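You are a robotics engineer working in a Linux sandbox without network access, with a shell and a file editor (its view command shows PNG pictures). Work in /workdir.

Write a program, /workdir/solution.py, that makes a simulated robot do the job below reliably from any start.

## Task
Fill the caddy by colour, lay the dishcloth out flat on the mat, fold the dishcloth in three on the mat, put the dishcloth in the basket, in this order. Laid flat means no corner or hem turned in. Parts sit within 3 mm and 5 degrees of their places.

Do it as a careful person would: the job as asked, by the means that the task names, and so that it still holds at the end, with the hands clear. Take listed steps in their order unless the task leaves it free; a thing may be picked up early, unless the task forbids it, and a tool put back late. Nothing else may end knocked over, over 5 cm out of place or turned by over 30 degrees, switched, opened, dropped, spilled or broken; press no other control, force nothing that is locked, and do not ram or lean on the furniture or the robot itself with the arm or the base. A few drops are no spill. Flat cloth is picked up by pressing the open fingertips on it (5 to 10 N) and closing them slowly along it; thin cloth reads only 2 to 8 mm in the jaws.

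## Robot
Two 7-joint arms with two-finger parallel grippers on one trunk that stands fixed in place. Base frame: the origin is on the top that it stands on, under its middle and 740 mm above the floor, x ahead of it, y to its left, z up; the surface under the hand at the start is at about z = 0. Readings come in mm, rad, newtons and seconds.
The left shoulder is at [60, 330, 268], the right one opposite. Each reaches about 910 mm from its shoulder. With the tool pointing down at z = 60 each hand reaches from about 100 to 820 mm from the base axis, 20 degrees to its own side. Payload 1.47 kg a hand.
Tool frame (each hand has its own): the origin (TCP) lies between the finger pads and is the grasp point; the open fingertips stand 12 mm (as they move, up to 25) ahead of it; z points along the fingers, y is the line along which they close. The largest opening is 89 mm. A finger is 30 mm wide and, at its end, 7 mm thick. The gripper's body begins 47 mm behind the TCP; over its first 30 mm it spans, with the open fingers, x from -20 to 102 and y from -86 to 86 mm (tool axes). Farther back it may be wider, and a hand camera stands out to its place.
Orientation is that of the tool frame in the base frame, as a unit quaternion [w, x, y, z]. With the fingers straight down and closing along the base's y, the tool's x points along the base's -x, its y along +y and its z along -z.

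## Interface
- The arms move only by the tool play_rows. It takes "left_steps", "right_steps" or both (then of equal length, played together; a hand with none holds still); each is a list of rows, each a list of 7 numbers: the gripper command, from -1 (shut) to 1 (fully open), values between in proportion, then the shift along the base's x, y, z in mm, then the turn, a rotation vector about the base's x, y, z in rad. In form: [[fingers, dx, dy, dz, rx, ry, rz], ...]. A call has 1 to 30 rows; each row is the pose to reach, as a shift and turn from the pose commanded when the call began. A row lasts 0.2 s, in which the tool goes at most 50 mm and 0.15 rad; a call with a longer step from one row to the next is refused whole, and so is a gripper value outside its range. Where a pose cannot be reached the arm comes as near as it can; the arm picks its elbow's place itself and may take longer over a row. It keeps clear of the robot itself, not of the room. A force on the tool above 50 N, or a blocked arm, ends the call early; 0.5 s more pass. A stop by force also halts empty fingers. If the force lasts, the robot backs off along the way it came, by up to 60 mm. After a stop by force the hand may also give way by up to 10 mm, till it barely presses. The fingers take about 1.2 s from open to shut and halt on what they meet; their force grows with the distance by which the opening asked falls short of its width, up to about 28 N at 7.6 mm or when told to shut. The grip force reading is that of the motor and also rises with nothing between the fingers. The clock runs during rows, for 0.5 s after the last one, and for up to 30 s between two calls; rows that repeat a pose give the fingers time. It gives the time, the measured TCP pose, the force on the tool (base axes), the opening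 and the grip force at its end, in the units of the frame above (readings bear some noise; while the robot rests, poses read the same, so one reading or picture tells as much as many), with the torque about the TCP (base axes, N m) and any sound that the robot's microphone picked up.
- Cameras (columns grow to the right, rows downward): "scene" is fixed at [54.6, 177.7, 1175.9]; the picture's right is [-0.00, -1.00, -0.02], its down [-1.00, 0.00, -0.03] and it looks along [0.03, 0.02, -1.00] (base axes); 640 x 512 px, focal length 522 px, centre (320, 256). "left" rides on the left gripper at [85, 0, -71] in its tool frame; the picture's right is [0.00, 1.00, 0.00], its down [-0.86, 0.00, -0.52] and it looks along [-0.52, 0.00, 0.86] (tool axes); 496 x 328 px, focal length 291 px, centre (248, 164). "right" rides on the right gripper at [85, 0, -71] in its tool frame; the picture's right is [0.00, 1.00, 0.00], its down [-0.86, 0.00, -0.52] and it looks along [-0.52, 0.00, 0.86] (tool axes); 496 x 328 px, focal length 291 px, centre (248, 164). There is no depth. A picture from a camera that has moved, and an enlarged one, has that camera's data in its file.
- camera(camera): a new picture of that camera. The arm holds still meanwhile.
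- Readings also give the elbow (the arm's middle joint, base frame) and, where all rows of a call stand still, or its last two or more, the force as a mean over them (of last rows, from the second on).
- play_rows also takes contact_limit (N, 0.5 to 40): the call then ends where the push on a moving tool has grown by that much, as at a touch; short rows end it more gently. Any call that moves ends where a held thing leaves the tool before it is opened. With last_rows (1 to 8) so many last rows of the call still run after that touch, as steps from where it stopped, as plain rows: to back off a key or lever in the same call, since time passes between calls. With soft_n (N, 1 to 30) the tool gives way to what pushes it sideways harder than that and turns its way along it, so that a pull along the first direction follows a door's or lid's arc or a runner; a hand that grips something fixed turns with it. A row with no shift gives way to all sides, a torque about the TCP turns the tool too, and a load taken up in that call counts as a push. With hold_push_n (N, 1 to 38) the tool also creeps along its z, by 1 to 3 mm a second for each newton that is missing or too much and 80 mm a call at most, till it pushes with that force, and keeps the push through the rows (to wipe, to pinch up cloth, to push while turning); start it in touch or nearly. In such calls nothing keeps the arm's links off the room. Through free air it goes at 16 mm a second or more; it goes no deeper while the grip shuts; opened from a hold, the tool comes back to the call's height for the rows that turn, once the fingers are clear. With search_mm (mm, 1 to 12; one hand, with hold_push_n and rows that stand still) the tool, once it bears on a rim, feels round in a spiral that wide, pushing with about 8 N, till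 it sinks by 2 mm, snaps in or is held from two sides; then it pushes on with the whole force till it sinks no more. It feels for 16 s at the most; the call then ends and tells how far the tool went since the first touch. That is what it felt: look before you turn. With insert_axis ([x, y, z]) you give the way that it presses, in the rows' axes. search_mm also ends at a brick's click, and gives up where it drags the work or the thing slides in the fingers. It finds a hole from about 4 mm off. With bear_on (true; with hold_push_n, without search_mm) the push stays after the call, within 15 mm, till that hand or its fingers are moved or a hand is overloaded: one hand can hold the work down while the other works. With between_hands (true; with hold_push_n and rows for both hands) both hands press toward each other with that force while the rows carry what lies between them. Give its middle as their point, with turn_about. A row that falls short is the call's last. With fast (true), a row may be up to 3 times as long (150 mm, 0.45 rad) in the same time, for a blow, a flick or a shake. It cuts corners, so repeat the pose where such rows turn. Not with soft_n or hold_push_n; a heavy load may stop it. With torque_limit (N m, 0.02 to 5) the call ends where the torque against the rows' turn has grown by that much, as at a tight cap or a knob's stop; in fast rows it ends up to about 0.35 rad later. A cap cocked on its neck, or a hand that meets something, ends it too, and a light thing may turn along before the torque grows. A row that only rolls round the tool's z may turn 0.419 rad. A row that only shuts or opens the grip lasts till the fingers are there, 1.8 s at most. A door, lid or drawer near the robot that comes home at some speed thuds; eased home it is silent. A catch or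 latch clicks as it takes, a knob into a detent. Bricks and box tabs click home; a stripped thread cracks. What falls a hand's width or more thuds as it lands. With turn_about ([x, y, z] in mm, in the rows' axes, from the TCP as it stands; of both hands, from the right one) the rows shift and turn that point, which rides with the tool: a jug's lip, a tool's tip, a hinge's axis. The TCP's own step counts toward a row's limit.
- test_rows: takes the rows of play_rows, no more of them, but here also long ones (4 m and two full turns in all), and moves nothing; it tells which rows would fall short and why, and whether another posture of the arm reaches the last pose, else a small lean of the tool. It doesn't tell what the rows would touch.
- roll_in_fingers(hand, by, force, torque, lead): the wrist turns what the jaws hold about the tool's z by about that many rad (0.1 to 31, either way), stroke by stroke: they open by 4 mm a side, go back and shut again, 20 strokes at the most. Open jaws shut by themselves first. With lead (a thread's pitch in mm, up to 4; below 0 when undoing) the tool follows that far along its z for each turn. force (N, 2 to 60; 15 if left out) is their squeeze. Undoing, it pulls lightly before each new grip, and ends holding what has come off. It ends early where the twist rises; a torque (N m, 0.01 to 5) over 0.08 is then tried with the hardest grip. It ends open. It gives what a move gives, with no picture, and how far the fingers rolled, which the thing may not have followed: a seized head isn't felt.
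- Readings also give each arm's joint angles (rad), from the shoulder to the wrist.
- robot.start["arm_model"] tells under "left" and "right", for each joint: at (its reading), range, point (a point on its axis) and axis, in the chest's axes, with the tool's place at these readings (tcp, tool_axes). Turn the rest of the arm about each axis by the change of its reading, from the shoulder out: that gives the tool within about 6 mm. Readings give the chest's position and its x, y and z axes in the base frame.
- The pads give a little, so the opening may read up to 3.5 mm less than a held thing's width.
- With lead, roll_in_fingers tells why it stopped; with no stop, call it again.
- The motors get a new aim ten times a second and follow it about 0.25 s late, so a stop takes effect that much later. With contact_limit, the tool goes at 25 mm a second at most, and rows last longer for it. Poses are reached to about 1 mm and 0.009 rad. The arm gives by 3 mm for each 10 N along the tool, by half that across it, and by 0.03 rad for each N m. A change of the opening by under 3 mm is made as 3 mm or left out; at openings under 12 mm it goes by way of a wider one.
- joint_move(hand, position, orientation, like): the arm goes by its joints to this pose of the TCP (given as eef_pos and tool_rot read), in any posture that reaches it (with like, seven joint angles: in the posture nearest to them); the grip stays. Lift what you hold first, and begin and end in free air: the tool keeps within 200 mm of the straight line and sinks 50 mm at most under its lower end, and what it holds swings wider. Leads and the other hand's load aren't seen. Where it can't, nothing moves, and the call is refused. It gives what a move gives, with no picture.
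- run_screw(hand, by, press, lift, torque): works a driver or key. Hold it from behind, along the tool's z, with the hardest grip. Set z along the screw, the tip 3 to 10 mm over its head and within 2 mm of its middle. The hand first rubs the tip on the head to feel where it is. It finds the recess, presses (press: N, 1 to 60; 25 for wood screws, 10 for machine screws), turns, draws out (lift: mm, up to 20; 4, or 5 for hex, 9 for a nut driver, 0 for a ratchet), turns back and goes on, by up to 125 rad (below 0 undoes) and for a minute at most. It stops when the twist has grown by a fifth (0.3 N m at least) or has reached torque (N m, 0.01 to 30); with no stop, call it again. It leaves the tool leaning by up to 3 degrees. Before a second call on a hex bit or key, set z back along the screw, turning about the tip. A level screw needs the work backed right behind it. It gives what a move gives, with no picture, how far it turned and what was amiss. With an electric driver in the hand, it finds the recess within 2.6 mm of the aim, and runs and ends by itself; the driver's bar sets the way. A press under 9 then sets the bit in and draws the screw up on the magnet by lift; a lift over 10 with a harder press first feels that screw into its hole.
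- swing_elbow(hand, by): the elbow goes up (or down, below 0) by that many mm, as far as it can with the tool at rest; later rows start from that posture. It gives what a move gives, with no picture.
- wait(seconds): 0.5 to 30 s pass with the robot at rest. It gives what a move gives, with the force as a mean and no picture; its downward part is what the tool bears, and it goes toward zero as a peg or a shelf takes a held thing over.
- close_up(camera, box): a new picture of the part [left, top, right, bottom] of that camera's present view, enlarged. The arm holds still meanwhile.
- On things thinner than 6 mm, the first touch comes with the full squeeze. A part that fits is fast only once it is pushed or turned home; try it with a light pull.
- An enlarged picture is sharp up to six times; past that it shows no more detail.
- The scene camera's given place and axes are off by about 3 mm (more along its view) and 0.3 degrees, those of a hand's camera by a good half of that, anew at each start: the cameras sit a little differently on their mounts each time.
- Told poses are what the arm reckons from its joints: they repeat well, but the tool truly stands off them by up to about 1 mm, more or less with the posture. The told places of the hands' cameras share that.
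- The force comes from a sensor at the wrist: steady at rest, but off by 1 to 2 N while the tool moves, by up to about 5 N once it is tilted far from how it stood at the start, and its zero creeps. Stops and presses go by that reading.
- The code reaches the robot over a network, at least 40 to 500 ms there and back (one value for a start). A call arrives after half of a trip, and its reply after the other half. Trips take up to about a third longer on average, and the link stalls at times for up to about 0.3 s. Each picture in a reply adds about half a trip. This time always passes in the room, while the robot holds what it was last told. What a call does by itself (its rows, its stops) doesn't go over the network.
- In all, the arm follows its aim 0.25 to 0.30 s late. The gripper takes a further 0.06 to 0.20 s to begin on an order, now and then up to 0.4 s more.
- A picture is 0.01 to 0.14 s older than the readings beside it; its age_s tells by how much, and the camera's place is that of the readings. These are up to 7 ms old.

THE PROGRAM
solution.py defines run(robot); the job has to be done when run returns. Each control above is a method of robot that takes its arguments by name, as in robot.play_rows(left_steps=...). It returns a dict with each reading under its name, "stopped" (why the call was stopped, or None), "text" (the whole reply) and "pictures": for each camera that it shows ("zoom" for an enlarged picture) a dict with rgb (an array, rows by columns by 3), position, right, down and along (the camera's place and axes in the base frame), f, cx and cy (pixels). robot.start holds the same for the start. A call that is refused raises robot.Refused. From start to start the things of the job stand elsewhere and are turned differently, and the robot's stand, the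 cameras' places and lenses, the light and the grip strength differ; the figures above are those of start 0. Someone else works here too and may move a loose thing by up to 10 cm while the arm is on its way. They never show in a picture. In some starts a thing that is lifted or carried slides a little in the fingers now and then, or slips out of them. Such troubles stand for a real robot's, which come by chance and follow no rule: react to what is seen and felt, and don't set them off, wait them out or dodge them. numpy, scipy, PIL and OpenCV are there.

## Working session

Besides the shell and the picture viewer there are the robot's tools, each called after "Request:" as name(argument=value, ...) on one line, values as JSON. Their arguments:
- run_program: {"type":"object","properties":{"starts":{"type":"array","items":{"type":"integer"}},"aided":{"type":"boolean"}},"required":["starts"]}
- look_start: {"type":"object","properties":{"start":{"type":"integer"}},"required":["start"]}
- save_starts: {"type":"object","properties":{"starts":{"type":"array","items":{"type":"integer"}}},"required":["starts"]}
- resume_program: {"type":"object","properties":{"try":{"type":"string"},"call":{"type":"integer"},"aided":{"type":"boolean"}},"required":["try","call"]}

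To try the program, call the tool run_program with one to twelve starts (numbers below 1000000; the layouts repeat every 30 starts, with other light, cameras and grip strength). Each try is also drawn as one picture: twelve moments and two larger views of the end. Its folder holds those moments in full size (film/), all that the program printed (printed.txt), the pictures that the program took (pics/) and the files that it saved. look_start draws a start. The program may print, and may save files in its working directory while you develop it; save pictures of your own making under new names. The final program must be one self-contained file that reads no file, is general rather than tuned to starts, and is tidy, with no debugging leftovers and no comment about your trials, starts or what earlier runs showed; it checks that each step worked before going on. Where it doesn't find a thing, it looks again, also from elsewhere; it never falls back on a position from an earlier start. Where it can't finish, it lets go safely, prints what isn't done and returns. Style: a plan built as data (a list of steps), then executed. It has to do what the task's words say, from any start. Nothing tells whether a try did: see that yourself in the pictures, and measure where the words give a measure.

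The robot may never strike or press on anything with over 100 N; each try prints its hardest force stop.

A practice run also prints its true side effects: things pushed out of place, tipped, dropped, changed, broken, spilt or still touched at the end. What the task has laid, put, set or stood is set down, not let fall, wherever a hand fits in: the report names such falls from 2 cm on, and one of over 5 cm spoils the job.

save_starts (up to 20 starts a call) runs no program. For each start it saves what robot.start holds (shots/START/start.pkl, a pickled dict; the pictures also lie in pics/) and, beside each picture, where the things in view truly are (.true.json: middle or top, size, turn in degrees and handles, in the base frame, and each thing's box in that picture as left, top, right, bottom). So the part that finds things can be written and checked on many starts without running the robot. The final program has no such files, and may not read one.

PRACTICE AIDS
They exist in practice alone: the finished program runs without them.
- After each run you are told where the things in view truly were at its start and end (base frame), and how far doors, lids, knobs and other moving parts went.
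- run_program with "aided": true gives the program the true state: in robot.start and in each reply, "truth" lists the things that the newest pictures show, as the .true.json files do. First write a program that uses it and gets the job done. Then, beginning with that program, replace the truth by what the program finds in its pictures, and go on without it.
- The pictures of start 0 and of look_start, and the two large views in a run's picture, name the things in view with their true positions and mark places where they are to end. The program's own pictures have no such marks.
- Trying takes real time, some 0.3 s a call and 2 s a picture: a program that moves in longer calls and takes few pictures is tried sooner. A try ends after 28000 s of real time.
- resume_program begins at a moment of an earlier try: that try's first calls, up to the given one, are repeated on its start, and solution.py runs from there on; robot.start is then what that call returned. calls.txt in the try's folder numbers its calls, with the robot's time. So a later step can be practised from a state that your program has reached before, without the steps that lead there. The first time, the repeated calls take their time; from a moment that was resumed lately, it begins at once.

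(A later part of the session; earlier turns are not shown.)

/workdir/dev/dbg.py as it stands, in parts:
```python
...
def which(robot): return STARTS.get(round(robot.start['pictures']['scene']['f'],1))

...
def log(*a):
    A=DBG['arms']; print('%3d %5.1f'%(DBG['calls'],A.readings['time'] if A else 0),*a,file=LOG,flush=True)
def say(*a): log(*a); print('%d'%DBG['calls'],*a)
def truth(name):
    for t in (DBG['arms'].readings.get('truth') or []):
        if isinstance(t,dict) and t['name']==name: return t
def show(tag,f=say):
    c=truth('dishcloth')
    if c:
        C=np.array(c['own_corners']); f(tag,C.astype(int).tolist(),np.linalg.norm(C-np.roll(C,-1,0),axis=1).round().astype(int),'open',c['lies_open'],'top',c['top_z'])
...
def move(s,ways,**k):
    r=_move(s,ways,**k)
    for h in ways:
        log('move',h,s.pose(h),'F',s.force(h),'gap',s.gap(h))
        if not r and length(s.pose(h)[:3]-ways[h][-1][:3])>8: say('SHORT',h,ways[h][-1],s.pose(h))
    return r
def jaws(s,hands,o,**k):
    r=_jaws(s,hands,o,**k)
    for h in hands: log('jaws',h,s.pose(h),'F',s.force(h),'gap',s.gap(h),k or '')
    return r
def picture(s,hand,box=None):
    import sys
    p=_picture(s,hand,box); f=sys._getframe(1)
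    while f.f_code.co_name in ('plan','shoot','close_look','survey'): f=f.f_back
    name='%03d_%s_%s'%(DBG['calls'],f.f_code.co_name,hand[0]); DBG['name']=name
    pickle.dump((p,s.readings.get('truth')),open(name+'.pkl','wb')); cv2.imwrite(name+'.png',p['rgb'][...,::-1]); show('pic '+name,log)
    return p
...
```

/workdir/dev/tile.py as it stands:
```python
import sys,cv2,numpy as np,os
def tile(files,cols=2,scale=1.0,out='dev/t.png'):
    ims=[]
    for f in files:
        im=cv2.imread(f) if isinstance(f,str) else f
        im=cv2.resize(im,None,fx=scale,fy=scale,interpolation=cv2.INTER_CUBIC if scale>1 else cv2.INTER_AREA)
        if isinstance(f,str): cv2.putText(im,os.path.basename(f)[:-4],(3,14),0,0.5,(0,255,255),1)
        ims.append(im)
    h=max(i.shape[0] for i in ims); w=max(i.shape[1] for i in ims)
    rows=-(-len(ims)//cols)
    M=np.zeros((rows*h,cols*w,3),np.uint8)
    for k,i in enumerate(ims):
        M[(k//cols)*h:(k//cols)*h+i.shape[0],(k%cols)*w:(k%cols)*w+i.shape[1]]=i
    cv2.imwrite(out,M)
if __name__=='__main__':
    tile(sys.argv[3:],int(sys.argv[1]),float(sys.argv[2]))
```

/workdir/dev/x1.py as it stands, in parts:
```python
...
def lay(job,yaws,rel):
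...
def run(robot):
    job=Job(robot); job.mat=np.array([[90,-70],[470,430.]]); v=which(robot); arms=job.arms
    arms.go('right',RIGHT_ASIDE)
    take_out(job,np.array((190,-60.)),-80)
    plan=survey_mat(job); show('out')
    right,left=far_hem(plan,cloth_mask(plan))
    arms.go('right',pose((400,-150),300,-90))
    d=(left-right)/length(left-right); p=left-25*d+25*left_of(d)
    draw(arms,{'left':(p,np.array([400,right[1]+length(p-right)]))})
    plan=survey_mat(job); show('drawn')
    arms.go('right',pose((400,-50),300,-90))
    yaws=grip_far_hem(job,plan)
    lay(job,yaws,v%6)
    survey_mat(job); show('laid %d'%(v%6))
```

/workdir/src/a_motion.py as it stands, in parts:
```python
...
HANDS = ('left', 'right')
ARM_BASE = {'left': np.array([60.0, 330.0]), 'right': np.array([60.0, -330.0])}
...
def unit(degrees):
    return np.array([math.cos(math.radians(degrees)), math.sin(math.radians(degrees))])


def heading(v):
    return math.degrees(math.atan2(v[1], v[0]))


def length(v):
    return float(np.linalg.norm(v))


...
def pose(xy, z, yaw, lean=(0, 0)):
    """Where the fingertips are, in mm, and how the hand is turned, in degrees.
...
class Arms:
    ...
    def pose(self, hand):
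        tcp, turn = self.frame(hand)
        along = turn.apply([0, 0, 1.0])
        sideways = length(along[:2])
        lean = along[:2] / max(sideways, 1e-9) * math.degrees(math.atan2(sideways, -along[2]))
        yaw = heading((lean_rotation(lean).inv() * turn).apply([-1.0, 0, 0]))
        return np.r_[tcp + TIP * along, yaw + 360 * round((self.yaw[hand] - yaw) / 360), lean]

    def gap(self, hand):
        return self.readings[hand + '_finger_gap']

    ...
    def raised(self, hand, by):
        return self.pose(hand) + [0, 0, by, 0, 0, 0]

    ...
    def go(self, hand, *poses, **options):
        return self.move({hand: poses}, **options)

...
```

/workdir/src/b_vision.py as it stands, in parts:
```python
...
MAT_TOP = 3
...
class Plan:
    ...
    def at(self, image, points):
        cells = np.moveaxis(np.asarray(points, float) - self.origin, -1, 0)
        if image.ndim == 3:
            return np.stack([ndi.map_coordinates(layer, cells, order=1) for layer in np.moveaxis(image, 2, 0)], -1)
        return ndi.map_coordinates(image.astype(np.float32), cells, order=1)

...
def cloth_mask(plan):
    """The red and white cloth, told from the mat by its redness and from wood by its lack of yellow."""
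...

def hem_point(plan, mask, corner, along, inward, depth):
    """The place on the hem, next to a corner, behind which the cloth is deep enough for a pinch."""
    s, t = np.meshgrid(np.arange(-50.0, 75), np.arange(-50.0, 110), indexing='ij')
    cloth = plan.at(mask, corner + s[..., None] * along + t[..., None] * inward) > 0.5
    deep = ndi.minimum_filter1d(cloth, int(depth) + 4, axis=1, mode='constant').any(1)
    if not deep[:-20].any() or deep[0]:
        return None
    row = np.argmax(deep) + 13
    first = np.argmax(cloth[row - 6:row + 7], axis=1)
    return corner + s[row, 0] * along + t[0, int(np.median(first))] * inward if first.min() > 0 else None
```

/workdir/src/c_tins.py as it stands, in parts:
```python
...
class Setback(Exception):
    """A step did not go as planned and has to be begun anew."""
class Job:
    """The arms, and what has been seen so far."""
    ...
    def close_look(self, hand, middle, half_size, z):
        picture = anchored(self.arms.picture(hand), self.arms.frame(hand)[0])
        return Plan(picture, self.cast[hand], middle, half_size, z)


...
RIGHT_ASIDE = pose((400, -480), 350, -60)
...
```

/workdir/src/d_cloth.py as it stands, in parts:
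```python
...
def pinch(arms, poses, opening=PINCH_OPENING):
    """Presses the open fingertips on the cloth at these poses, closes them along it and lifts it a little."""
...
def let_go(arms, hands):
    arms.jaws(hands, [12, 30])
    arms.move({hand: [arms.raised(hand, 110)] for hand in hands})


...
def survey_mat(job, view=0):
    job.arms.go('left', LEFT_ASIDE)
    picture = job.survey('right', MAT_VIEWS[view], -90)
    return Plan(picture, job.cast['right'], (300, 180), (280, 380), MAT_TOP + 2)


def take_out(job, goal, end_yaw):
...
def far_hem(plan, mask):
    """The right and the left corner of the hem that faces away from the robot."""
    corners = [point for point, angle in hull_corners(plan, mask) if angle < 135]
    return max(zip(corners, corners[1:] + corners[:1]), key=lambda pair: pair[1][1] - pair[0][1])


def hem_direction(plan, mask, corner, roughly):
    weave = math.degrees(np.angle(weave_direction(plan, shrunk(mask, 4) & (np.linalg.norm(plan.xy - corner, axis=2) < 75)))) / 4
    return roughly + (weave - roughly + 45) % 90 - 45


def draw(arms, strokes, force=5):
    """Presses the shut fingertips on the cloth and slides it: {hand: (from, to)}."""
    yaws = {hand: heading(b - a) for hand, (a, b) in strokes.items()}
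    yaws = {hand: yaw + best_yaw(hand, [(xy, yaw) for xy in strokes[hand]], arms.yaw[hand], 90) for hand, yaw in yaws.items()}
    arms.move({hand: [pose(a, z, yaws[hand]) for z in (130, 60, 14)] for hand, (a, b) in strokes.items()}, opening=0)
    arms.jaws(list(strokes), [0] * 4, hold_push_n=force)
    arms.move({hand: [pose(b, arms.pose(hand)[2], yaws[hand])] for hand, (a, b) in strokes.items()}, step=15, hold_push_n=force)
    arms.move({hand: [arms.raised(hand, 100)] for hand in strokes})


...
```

Request:
run_program(starts=[0,1], aided=true)

```text
start 0: the program ran to its end; ended at 70 s after 32 calls; force stops 1, the hardest at 50 N; side effects: none; picture: runs/026_start0/film.png
truly, at the start (base frame, mm): mint tin middle [223.0, -126.0, 36.0], turned 129.0 degrees; assam tin middle [440.0, -123.0, 36.0], turned 40.0 degrees; rooibos tin middle [100.0, -140.0, 36.0], turned 160.0 degrees; camomile tin middle [358.0, -137.0, 36.0], turned 84.0 degrees; jasmine tin middle [293.0, -125.0, 36.0], turned 100.0 degrees; dishcloth middle [304.0, 585.0, 23.0], its own corners [[164.0, 529.0, 9.0], [412.0, 515.0, 13.0], [444.0, 644.0, 9.0], [193.0, 675.0, 9.0]], 32% lying open; mat top [280.0, 180.0, 3.0], turned 90.0 degrees; cloth basket top [278.0, 593.0, 8.0], turned 80.0 degrees; basket middle [278.0, 593.0, 21.0], turned 80.0 degrees; tea caddy middle [295.0, -225.0, 14.0], turned 90.0 degrees
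truly, at the end (base frame, mm): mint tin middle [223.0, -126.0, 36.0], turned 129.0 degrees; assam tin middle [440.0, -123.0, 36.0], turned 40.0 degrees; rooibos tin middle [100.0, -140.0, 36.0], turned 160.0 degrees; camomile tin middle [358.0, -137.0, 36.0], turned 84.0 degrees; jasmine tin middle [293.0, -125.0, 36.0], turned 100.0 degrees; dishcloth middle [234.0, 157.0, 8.0], its own corners [[246.0, 335.0, 4.0], [173.0, -72.0, 4.0], [400.0, 30.0, 7.0], [250.0, 389.0, 4.0]], 63% lying open; mat top [280.0, 180.0, 3.0], turned 90.0 degrees; cloth basket top [278.0, 592.0, 8.0], turned 80.0 degrees; basket middle [278.0, 592.0, 21.0], turned 80.0 degrees; tea caddy middle [295.0, -225.0, 14.0], turned 90.0 degrees
15 out [[246, 335, 4], [172, -72, 6], [391, 25, 4], [255, 394, 5]] [414 240 393  60] open 0.63 top 37.0
19 STOP stopped in row 5 (left hand): the force on the tool passed its limit at 50 N (the readings are from after the 
23 drawn [[246, 335, 4], [172, -72, 6], [391, 25, 4], [266, 395, 4]] [414 240 391  63] open 0.63 top 38.0
EXC Setback('a corner of the cloth was not held') [('run', 854), ('run', 899), ('grip_far_hem', 787)]

start 1: the program ran to its end; ended at 75 s after 32 calls; force stops 1, the hardest at 50 N; side effects: none; picture: runs/026_start1/film.png
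truly, at the start (base frame, mm): mint tin middle [225.0, -135.0, 36.0], turned 129.0 degrees; assam tin middle [433.0, -124.0, 36.0], turned 53.0 degrees; rooibos tin middle [91.0, -122.0, 36.0], turned 154.0 degrees; camomile tin middle [355.0, -127.0, 36.0], turned 84.0 degrees; jasmine tin middle [290.0, -114.0, 36.0], turned 96.0 degrees; dishcloth middle [280.0, 585.0, 23.0], its own corners [[148.0, 512.0, 9.0], [396.0, 528.0, 13.0], [411.0, 660.0, 9.0], [159.0, 660.0, 9.0]], 32% lying open; mat top [280.0, 180.0, 3.0], turned 90.0 degrees; cloth basket top [254.0, 589.0, 8.0], turned 87.0 degrees; basket middle [254.0, 589.0, 21.0], turned 87.0 degrees; tea caddy middle [295.0, -225.0, 14.0], turned 90.0 degrees
truly, at the end (base frame, mm): mint tin middle [225.0, -135.0, 36.0], turned 129.0 degrees; assam tin middle [433.0, -124.0, 36.0], turned 53.0 degrees; rooibos tin middle [91.0, -122.0, 36.0], turned 154.0 degrees; camomile tin middle [355.0, -127.0, 36.0], turned 84.0 degrees; jasmine tin middle [290.0, -114.0, 36.0], turned 96.0 degrees; dishcloth middle [226.0, 160.0, 9.0], its own corners [[232.0, 337.0, 4.0], [179.0, -66.0, 7.0], [395.0, 32.0, 4.0], [254.0, 395.0, 4.0]], 64% lying open; mat top [280.0, 180.0, 3.0], turned 90.0 degrees; cloth basket top [254.0, 588.0, 8.0], turned 87.0 degrees; basket middle [254.0, 588.0, 21.0], turned 87.0 degrees; tea caddy middle [295.0, -225.0, 14.0], turned 90.0 degrees
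15 out [[232, 337, 4], [186, -64, 5], [388, 29, 4], [242, 397, 4]] [404 222 396  61] open 0.64 top 40.0
19 STOP stopped in row 4 (left hand): the force on the tool passed its limit at 50 N (the readings are from after the 
23 drawn [[232, 337, 4], [181, -65, 8], [388, 29, 4], [265, 399, 4]] [405 227 390  70] open 0.64 top 41.0
EXC Setback('a corner of the cloth was not held') [('run', 854), ('run', 899), ('grip_far_hem', 787)]
```

```bash
cd /workdir; tail -n 28 runs/026_start0/log.txt | cut -c1-200; tail -n 22 runs/026_start1/log.txt | cut -c1-150; tail -22 runs/026_start0/calls.txt
```

```text
 23  52.8 drawn [[246, 335, 4], [172, -72, 6], [391, 25, 4], [266, 395, 4]] [414 240 391  63] open 0.63 top 38.0
 24  54.8 move right [399.9 -50.5 299.4 -89.8  -0.1   0.2] F [ 0.  -0.2 -0.6] gap 88.9
 25  58.5 move left [ 257.8  374.7  166.4 -237.1  -23.9   -5.7] F [0.5 0.4 0.1] gap 45.5
 25  58.5 move right [370.   26.4 166.  -66.1  -0.1  -0.2] F [ 0.   0.2 -0.1] gap 45.8
 26  60.2 move left [ 258.   374.7   13.8 -237.2  -10.8   -2.2] F [0.4 0.4 0.3] gap 45.5
 26  60.2 move right [370.8  26.5  14.7 -65.8   0.2   0.1] F [ 0.1  0.2 -0.2] gap 45.8
 27  61.6 jaws left [ 258.7  375.4    5.7 -237.1  -10.1   -2.1] F [0.4 3.2 6.9] gap 46.5 {'hold_push_n': 7}
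 27  61.6 jaws right [371.5  27.3   3.6 -65.7   0.4   0.2] F [0.5 0.2 1.8] gap 45.8 {'hold_push_n': 7}
 28  65.2 jaws left [ 257.9  374.9    4.5 -237.2  -10.6   -2.4] F [0.6 3.5 8.1] gap 0.0 {'hold_push_n': 7}
 28  65.2 jaws right [370.8  26.9   4.4 -65.9   0.1  -0.1] F [-2.1 -2.8  8.6] gap 2.4 {'hold_push_n': 7}
 29  66.7 move left [ 255.3  373.5   14.  -237.3  -11.3   -2.5] F [0.4 0.1 0. ] gap 0.0
 29  66.7 move right [371.   26.6  13.5 -65.9   0.2   0. ] F [ 0.2 -0.1  0. ] gap 2.4
 30  67.5 move left [ 255.4  374.3   24.1 -237.2  -12.2   -2.5] F [0.4 0.3 0.1] gap 0.0
 30  67.5 move right [371.3  26.1  23.1 -65.9   0.2   0. ] F [ 0.1 -0.2  0.3] gap 2.4
 31  69.1 jaws left [ 255.5  374.3   24.  -237.2  -12.2   -2.5] F [0.2 0.1 0.1] gap 30.1 
 31  69.1 jaws right [371.3  26.6  23.3 -65.9   0.2   0. ] F [ 0.3 -0.1 -0.3] gap 29.7 
 32  70.3 move left [ 254.9  373.4  133.3 -237.1  -23.8   -5.3] F [ 0.3  0.5 -0.1] gap 30.1
 32  70.3 move right [371.3  26.7 133.5 -66.    0.2   0.1] F [-0.3 -0.4 -0.3] gap 29.7
 32  70.3 Traceback (most recent call last):
  File "solution.py", line 854, in run
    try: f(robot)
         ~^^^^^^^
  File "solution.py", line 899, in run
    yaws=grip_far_hem(job,plan)
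  File "solution.py", line 787, in grip_far_hem
    raise Setback('a corner of the cloth was not held')
<run_path>.Setback: a corner of the cloth was not held

 27  64.4 jaws left [ 260.5  379.8    5.5 -241.1   -9.7   -2.5] F [1.  0.8 6.1] gap 46.8 {'hold_push_n': 7}
 27  64.4 jaws right [369.9  34.3   3.2 -65.3   0.1   0.2] F [0.4 0.  1.6] gap 46.0 {'hold_push_n': 7}
 28  68.3 jaws left [ 259.7  379.1    4.2 -241.    -9.8   -2.5] F [0.5 2.7 8.5] gap 0.0 {'hold_push_n': 7}
 28  68.3 jaws right [368.9  35.5   4.5 -65.6  -0.2   0.3] F [-2.2 -1.2  6.4] gap 2.4 {'hold_push_n': 7}
 29  69.9 move left [ 257.4  378.6   12.2 -241.   -10.6   -2.6] F [-0.1 -0.6 -0.1] gap 0.0
 29  69.9 move right [369.6  34.1  13.5 -65.7  -0.    0.2] F [ 0.3  0.  -0.4] gap 2.4
 30  71.7 move left [ 256.4  378.6   23.2 -241.   -11.7   -2.8] F [-0.1 -0.5 -0.2] gap 0.0
 30  71.7 move right [369.   33.8  23.2 -65.7  -0.    0.2] F [ 0.3  0.2 -0.4] gap 2.4
 31  73.4 jaws left [ 256.4  378.6   23.1 -241.   -11.7   -2.8] F [-0.1 -0.5 -0.2] gap 30.0 
 31  73.4 jaws right [369.1  33.9  23.3 -65.7  -0.    0.2] F [ 0.5  0.1 -0.1] gap 29.6 
 32  74.8 move left [ 257.1  378.   132.3 -240.9  -22.9   -5.8] F [-0.3 -0.8 -0.1] gap 30.0
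 32  74.8 move right [369.4  33.2 133.5 -65.8  -0.1   0.3] F [ 0.5  0.1 -0.5] gap 29.6
 32  74.8 Traceback (most recent call last):
  File "solution.py", line 854, in run
    try: f(robot)
         ~^^^^^^^
  File "solution.py", line 899, in run
    yaws=grip_far_hem(job,plan)
  File "solution.py", line 787, in grip_far_hem
    raise Setback('a corner of the cloth was not held')
<run_path>.Setback: a corner of the cloth was not held

11 28.9 s play_rows
12 30.1 s play_rows
13 34.0 s play_rows
14 38.4 s play_rows
15 38.5 s camera
16 41.6 s play_rows
17 44.5 s play_rows
18 45.9 s play_rows
19 47.5 s play_rows
20 48.7 s play_rows
21 50.5 s play_rows
22 52.8 s play_rows
23 52.9 s camera
24 54.8 s play_rows
25 58.5 s play_rows
26 60.2 s play_rows
27 61.6 s play_rows
28 65.2 s play_rows
29 66.7 s play_rows
30 67.5 s play_rows
31 69.1 s play_rows
32 70.3 s play_rows
```

```bash
cd /workdir; grep -E "^ (16|17|18|19|20) " runs/026_start0/log.txt runs/026_start1/log.txt -h| cut -c1-250; python3 dev/tile.py 2 1 runs/026_start0/015*.png runs/026_start0/023*.png
```

```text
 16  41.6 move right [ 399.9 -149.1  299.8  -90.     0.     0. ] F [ 0.1  0.1 -0.2] gap 88.9
 17  44.5 move left [ 236.4  361.1   14.4 -168.8  -15.9   -3.1] F [0.4 0.3 0.2] gap 0.0
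 18  45.9 jaws left [ 235.6  360.6    7.6 -168.8  -15.6   -3. ] F [0.6 0.2 4.6] gap 0.0 {'hold_push_n': 5}
 19  47.5 STOP stopped in row 5 (left hand): the force on the tool passed its limit at 50 N (the readings are from after the 
 19  47.5 move left [ 270.9  367.6    7.  -168.6  -12.6   -2.1] F [0.9 0.9 4. ] gap 0.0
 20  48.7 move left [ 269.   367.2  105.5 -168.6  -18.5   -3.1] F [ 0.4  0.1 -0.2] gap 0.0
 16  42.6 move right [ 399.6 -148.2  299.8  -89.8    0.     0. ] F [ 0.2 -0.1  0.1] gap 88.8
 17  45.6 move left [ 228.   364.4   13.3 -168.5  -17.2   -3.4] F [ 0.  -0.7  0. ] gap 0.0
 18  47.2 jaws left [ 226.7  364.4    7.9 -168.3  -17.    -3.3] F [-1.5  1.1  8.3] gap 0.0 {'hold_push_n': 5}
 19  48.7 STOP stopped in row 4 (left hand): the force on the tool passed its limit at 50 N (the readings are from after the 
 19  48.7 move left [ 253.7  369.7    7.6 -168.7  -14.4   -2.9] F [ 0.9 -1.3  2.3] gap 0.0
 20  50.0 move left [ 252.8  369.3  106.7 -168.6  -21.9   -4.5] F [-0.2 -0.6 -0.3] gap 0.0
```

View /workdir/dev/t.png

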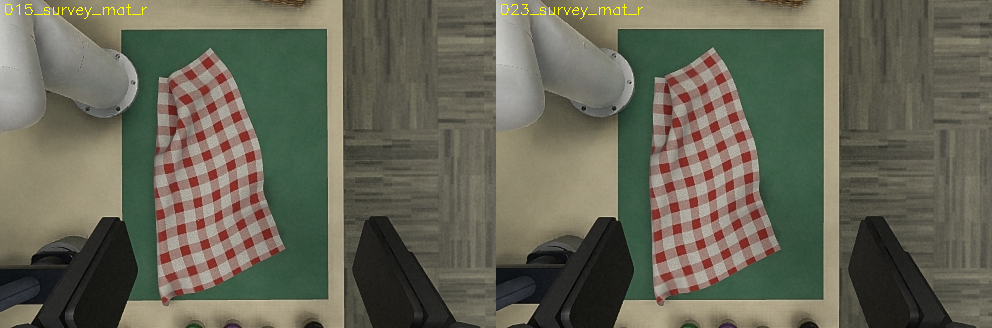

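```bash
cd /workdir; python3 - <<'EOF'
s=open('src/d_cloth.py').read()
s=s[:s.index("def draw(arms")]
s+='''def pinch_corner(job, hand, corner, direction, depth=38, opening=46):
    """Pinches the hem, which runs in this direction from right to left, at the hand's own end."""
    arms = job.arms
    side, turn = (1, -180) if hand == 'right' else (-1, -360)
    for _ in range(3):
        arms.go(hand, pose(corner + 25 * unit(direction + 90 - 45 * side), 150, direction + turn), opening=opening)
        plan = job.close_look(hand, corner, 150, MAT_TOP + 2)
        mask = cloth_mask(plan)
        if not mask.any():
            break
        expected, corner = corner, plan.xy[mask][np.argmin(plan.xy[mask] @ unit(direction + 90 - 45 * side))]
        direction = hem_direction(plan, mask, corner, direction)
        hem = hem_point(plan, mask, corner, side * unit(direction), unit(direction + 90), depth)
        log('corner', expected, corner, direction, hem) #DEV
        if hem is None or length(corner - expected) > 50:
            continue
        grip = hem + (depth - opening / 2) * unit(direction + 90)
        if pinch(arms, {hand: pose(grip, MAT_TOP + 3, direction + turn)}, opening):
            return
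        let_go(arms, [hand])
        depth += 4
    raise Setback('a corner of the cloth could not be pinched')


def grip_far_hem(job, plan):
    arms = job.arms
    right, left = far_hem(plan, cloth_mask(plan))
    pinch_corner(job, 'right', right, heading(left - right))
    if length(left - ARM_BASE['left']) < 290:
        goal = np.array([550, -70])
        arms.go('right', arms.raised('right', 40), pose(goal, 60, heading(left - goal) - 180), step=25)
        right, left = goal, goal + (left - goal) * min(1, length(left - right) / length(left - goal))
    pinch_corner(job, 'left', left, heading(left - right))
'''
open('src/d_cloth.py','w').write(s)
s=open('dev/x1.py').read()
s=s[:s.index("    right,left=far_hem")]+'''    grip_far_hem(job,plan)
    lay(job,{'left':-270,'right':-90},v%6)
    survey_mat(job); show('laid %d'%(v%6))
'''
open('dev/x1.py','w').write(s)
EOF
cat > mk.sh <<'EOF'
#!/bin/bash
cd /workdir; cat src/a_motion.py src/b_vision.py src/c_tins.py src/d_cloth.py dev/dbg.py dev/$1.py > solution.py; python3 -m pyflakes solution.py 2>/dev/null | grep -i undefined; python3 -c "import solution"; rm -f log.txt
EOF
chmod +x mk.sh; ./mk.sh x1
```

```text
(no output)
```

Request:
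run_program(starts=[0,1,2], aided=true)

```text
start 0: the program ran to its end; ended at 98 s after 45 calls; force stops 0; side effects: none; picture: runs/027_start0/film.png
truly, at the start (base frame, mm): mint tin middle [223.0, -126.0, 36.0], turned 129.0 degrees; assam tin middle [440.0, -123.0, 36.0], turned 40.0 degrees; rooibos tin middle [100.0, -140.0, 36.0], turned 160.0 degrees; camomile tin middle [358.0, -137.0, 36.0], turned 84.0 degrees; jasmine tin middle [293.0, -125.0, 36.0], turned 100.0 degrees; dishcloth middle [304.0, 585.0, 23.0], its own corners [[164.0, 529.0, 9.0], [412.0, 515.0, 13.0], [444.0, 644.0, 9.0], [193.0, 675.0, 9.0]], 32% lying open; mat top [280.0, 180.0, 3.0], turned 90.0 degrees; cloth basket top [278.0, 593.0, 8.0], turned 80.0 degrees; basket middle [278.0, 593.0, 21.0], turned 80.0 degrees; tea caddy middle [295.0, -225.0, 14.0], turned 90.0 degrees
truly, at the end (base frame, mm): mint tin middle [223.0, -126.0, 36.0], turned 129.0 degrees; assam tin middle [440.0, -123.0, 36.0], turned 40.0 degrees; rooibos tin middle [100.0, -140.0, 36.0], turned 160.0 degrees; camomile tin middle [358.0, -137.0, 36.0], turned 84.0 degrees; jasmine tin middle [293.0, -125.0, 36.0], turned 100.0 degrees; dishcloth middle [247.0, 207.0, 6.0], its own corners [[286.0, 461.0, 1.0], [430.0, 69.0, 4.0], [208.0, -35.0, 8.0], [244.0, 371.0, 6.0]], 73% lying open; mat top [280.0, 180.0, 3.0], turned 90.0 degrees; basket middle [278.0, 593.0, 21.0], turned 80.0 degrees
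15 out [[224, 344, 4], [187, -58, 4], [390, 33, 4], [257, 400, 4]] [404 222 390  65] open 0.62 top 43.0
34 span 423 6.3 2.4
35 hang [[472, 440, 216], [447, 49, 92], [451, -57, 333], [448, 347, 272]] [411 263 409 111] open 0.14 top 350.0
45 laid 0 [[286, 461, 1], [430, 69, 4], [208, -35, 8], [244, 371, 6]] [418 245 408  99] open 0.73 top 26.0

start 1: the program ran to its end; ended at 100 s after 46 calls; force stops 0; side effects: none; picture: runs/027_start1/film.png
truly, at the start (base frame, mm): mint tin middle [225.0, -135.0, 36.0], turned 129.0 degrees; assam tin middle [433.0, -124.0, 36.0], turned 53.0 degrees; rooibos tin middle [91.0, -122.0, 36.0], turned 154.0 degrees; camomile tin middle [355.0, -127.0, 36.0], turned 84.0 degrees; jasmine tin middle [290.0, -114.0, 36.0], turned 96.0 degrees; dishcloth middle [280.0, 585.0, 23.0], its own corners [[148.0, 512.0, 9.0], [396.0, 528.0, 13.0], [411.0, 660.0, 9.0], [159.0, 660.0, 9.0]], 32% lying open; mat top [280.0, 180.0, 3.0], turned 90.0 degrees; cloth basket top [254.0, 589.0, 8.0], turned 87.0 degrees; basket middle [254.0, 589.0, 21.0], turned 87.0 degrees; tea caddy middle [295.0, -225.0, 14.0], turned 90.0 degrees
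truly, at the end (base frame, mm): mint tin middle [225.0, -135.0, 36.0], turned 129.0 degrees; assam tin middle [433.0, -124.0, 36.0], turned 53.0 degrees; rooibos tin middle [91.0, -122.0, 36.0], turned 154.0 degrees; camomile tin middle [355.0, -127.0, 36.0], turned 84.0 degrees; jasmine tin middle [290.0, -114.0, 36.0], turned 96.0 degrees; dishcloth middle [319.0, 176.0, 5.0], its own corners [[469.0, 392.0, 4.0], [452.0, -28.0, 11.0], [199.0, -26.0, 30.0], [220.0, 378.0, 7.0]], 89% lying open; mat top [280.0, 180.0, 3.0], turned 90.0 degrees; basket middle [254.0, 575.0, 21.0], turned 89.0 degrees
15 out [[228, 333, 4], [174, -78, 5], [387, 32, 4], [210, 390, 4]] [415 240 399  60] open 0.58 top 46.0
34 span 399 2.4 2.4
35 hang [[447, 385, 65], [452, -30, 73], [450, -37, 342], [451, 373, 330]] [415 269 410 265] open 0.11 top 344.0
46 laid 1 [[469, 392, 4], [452, -28, 11], [199, -26, 30], [220, 378, 7]] [420 254 405 249] open 0.89 top 30.0

start 2: the program ran to its end; ended at 103 s after 46 calls; force stops 0; side effects: none; picture: runs/027_start2/film.png
truly, at the start (base frame, mm): mint tin middle [222.0, -125.0, 36.0], turned 125.0 degrees; assam tin middle [437.0, -134.0, 36.0], turned 47.0 degrees; rooibos tin middle [99.0, -135.0, 36.0], turned 158.0 degrees; camomile tin middle [365.0, -145.0, 36.0], turned 90.0 degrees; jasmine tin middle [291.0, -129.0, 36.0], turned 105.0 degrees; dishcloth middle [264.0, 593.0, 23.0], its own corners [[139.0, 510.0, 9.0], [384.0, 547.0, 13.0], [388.0, 680.0, 9.0], [137.0, 658.0, 9.0]], 32% lying open; cloth basket top [237.0, 595.0, 8.0], turned 92.0 degrees; basket middle [237.0, 595.0, 21.0], turned 92.0 degrees; tea caddy middle [295.0, -225.0, 14.0], turned 90.0 degrees
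truly, at the end (base frame, mm): mint tin middle [222.0, -125.0, 36.0], turned 125.0 degrees; assam tin middle [437.0, -134.0, 36.0], turned 47.0 degrees; rooibos tin middle [99.0, -135.0, 36.0], turned 158.0 degrees; camomile tin middle [365.0, -145.0, 36.0], turned 90.0 degrees; jasmine tin middle [291.0, -129.0, 36.0], turned 105.0 degrees; dishcloth middle [375.0, 187.0, 3.0], its own corners [[516.0, 409.0, -8.0], [515.0, -9.0, -17.0], [248.0, -24.0, 21.0], [234.0, 387.0, 16.0]], 98% lying open; mat top [280.0, 180.0, 3.0], turned 90.0 degrees; cloth basket top [237.0, 591.0, 8.0], turned 92.0 degrees; basket middle [237.0, 591.0, 21.0], turned 92.0 degrees
15 out [[213, 344, 9], [176, -61, 4], [385, 43, 4], [226, 407, 4]] [407 233 397  65] open 0.62 top 38.0
34 span 388 2.3 2.3
35 hang [[442, 396, 64], [447, -19, 66], [451, -36, 330], [450, 384, 328]] [415 265 420 264] open 0.08 top 344.0
39 WALL left 24 [ 220.2  373.6   50.3 -270.2  -17.7  -14.7]
46 laid 2 [[516, 409, -8], [515, -9, -17], [248, -24, 21], [234, 387, 16]] [418 270 411 284] open 0.98 top 21.0
```

```bash
cd /workdir; ls runs/027_start0/*.png; python3 dev/tile.py 4 0.68 runs/027_start0/0{26,35,41,42}*.png  runs/027_start1/0{35,42,43,46}*.png runs/027_start2/0{35,42,43,46}*.png runs/027_start0/045*.png 2>&1 | tail -1; grep corner runs/027_start*/log.txt | grep -v pic
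```

```text
runs/027_start0/003_survey_basket_l.png
runs/027_start0/015_survey_mat_r.png
runs/027_start0/017_pinch_corner_r.png
runs/027_start0/025_pinch_corner_l.png
runs/027_start0/027_pinch_corner_l.png
runs/027_start0/035_lay_l.png
runs/027_start0/040_lay_l.png
runs/027_start0/041_lay_r.png
runs/027_start0/045_survey_mat_r.png
runs/027_start0/film.png

runs/027_start0/log.txt: 17  40.3 corner [386.  33.] [390.  32.] 114.44253716192242 [385.9  41.1]
runs/027_start0/log.txt: 25  56.5 corner [341. 259.] [389. 293.] 118.31622601572911 [333.3 272.1]
runs/027_start0/log.txt: 27  57.8 corner [389. 293.] [388. 293.] 118.18358374204746 [333.6 269.5]
runs/027_start1/log.txt: 17  43.1 corner [383.  32.] [387.  33.] 117.2029376244156 [382.4  41.9]
runs/027_start1/log.txt: 25  60.2 corner [313.7 249.7] [375. 283.] 125.36042208791127 [321.5 251.2]
runs/027_start1/log.txt: 27  62.5 corner [375. 283.] [377. 282.] 125.93864882757163 [375.6 282.2]
runs/027_start2/log.txt: 17  45.5 corner [383.  44.] [384.  43.] 117.76435526852853 [380.2  52.3]
runs/027_start2/log.txt: 25  63.1 corner [327.5 255.2] [370. 283.] 123.0362521473285 [377.4 273.5]
runs/027_start2/log.txt: 27  65.0 corner [370. 283.] [370. 283.] 123.10975181298701 [377.4 273.5]
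```

```bash
cd /workdir; python3 dev/tile.py 4 0.68 runs/027_start0/0{27,35,40,45}*.png  runs/027_start1/0{27,41,42,46}*.png runs/027_start2/0{35,41,42,46}*.png
```

```text
(no output)
```

View /workdir/dev/t.png

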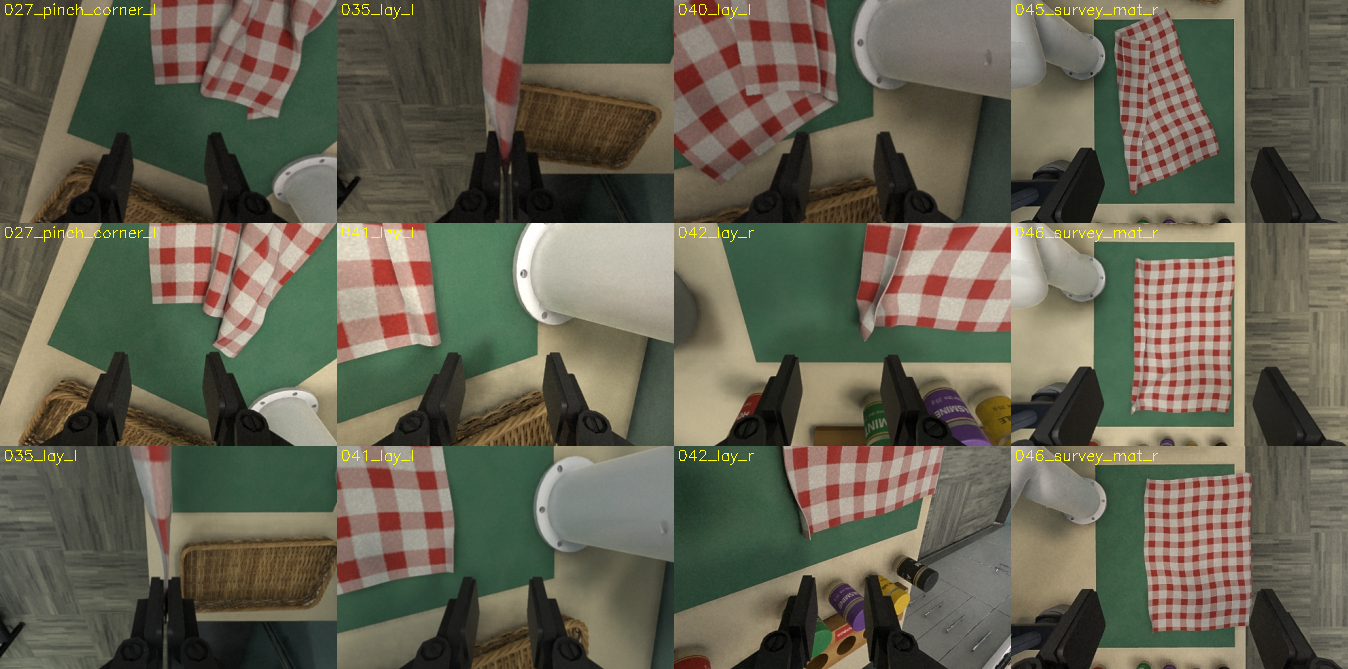

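```bash
cd /workdir; python3 - <<'EOF'
s=open('src/b_vision.py').read()
s=s[:s.index("def hem_point")]
s+='''def hem_point(plan, mask, corner, along, inward):
    """The place on the hem where a finger, set along it, ends at the corner."""
    depths = np.arange(-15.0, 30)
    line = corner + 13 * along + depths[:, None] * inward
    return line[np.argmax(plan.at(mask, line) > 0.5)]
'''
open('src/b_vision.py','w').write(s)
s=open('src/d_cloth.py').read()
s=s.replace("unit(direction + 90), depth)","unit(direction + 90))").replace("if hem is None or length(corner - expected) > 50","if length(corner - expected) > 50")
s=s.replace("min(1, length(left - right) / length(left - goal))","min(1, length(left - right) / length(left - goal))")
open('src/d_cloth.py','w').write(s)
EOF
cat > dev/x1.py <<'EOF'
def brief(tag):
    c=truth('dishcloth'); C=np.array(c['own_corners'])
    near=sorted(np.argsort(C[:,0])[:2],key=lambda i:-C[i,1]); partner={0:3,3:0,1:2,2:1}
    say(tag,'open',c['lies_open'],'L,R:',[(round(length((C[i]-C[partner[i]])[:2])),int(C[i,2]),int(C[partner[i],2])) for i in near],'hem',round(length((C[near[0]]-C[near[1]])[:2])),'x',int(C[:,0].min()),int(C[:,0].max()))
def lay(job,yaws,rel):
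    arms=job.arms
    span=min(380,max(340,length(arms.pose('left')[:2]-arms.pose('right')[:2])))
    both=lambda x,z,lean=(0,0),less=0:{h:pose((x,170+s*(span-less)/2),z,yaws[h],lean) for h,s in (('left',1),('right',-1))}
    run=lambda *ps,**k:arms.move({h:[p[h] for p in ps] for h in HANDS},**k)
    run({h:arms.raised(h,100) for h in HANDS},both(450,330),step=30)
    arms.go('right',arms.pose('right')+[0,-70,0,0,0,0],step=5,contact_limit=2)
    span=arms.pose('left')[1]-arms.pose('right')[1]-8; log('span',round(span),arms.gap('left'),arms.gap('right'))
    run(both(540,320),both(540,150),both(470,60),both(330,45),step=30)
    if rel==0: run(both(205,45),step=25); arms.jaws(HANDS,[12,40])
    if rel==1: run(both(205,20),step=25); arms.jaws(HANDS,[12,30]); run(both(175,50))
    if rel==2: run(both(205,20,(35,0)),step=25); arms.jaws(HANDS,[12,30]); run(both(175,50,(35,0)))
    if rel==3: run(both(205,13),step=25); arms.jaws(HANDS,[12,14]); run(both(170,13),step=5,contact_limit=5)
    if rel==4: run(both(205,30),step=25); arms.jaws(HANDS,[12,14]); run(both(170,30),step=10)
    if rel==5: run(both(205,9),step=25); arms.jaws(HANDS,[12,30])
    if rel==6: run(both(215,70),step=25); arms.jaws(HANDS,[12,40])
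    if rel==7: run(both(205,28),step=25); arms.jaws(HANDS,[30,60])
    arms.move({h:[arms.raised(h,70)] for h in HANDS})
    arms.move({h:[pose((215,arms.pose(h)[1]),120,yaws[h])] for h in HANDS})
    for h in HANDS: arms.picture(h,[150,70,346,200])
    arms.move({h:[pose((330,arms.pose(h)[1]),160,yaws[h])] for h in HANDS})
@guarded
def run(robot):
    job=Job(robot); job.mat=np.array([[90,-70],[470,430.]]); v=which(robot); arms=job.arms
    arms.go('right',RIGHT_ASIDE)
    take_out(job,np.array((190,-60.)),-80)
    plan=survey_mat(job)
    for k in range(3):
        rel=(v+3*k)%8
        try:
            grip_far_hem(job,plan)
            lay(job,{'left':-270,'right':-90},rel)
        except Setback as e:
            say(e); let_go(arms,HANDS)
        plan=survey_mat(job); brief('rel %d'%rel)
EOF
./mk.sh x1
```

```text
(no output)
```

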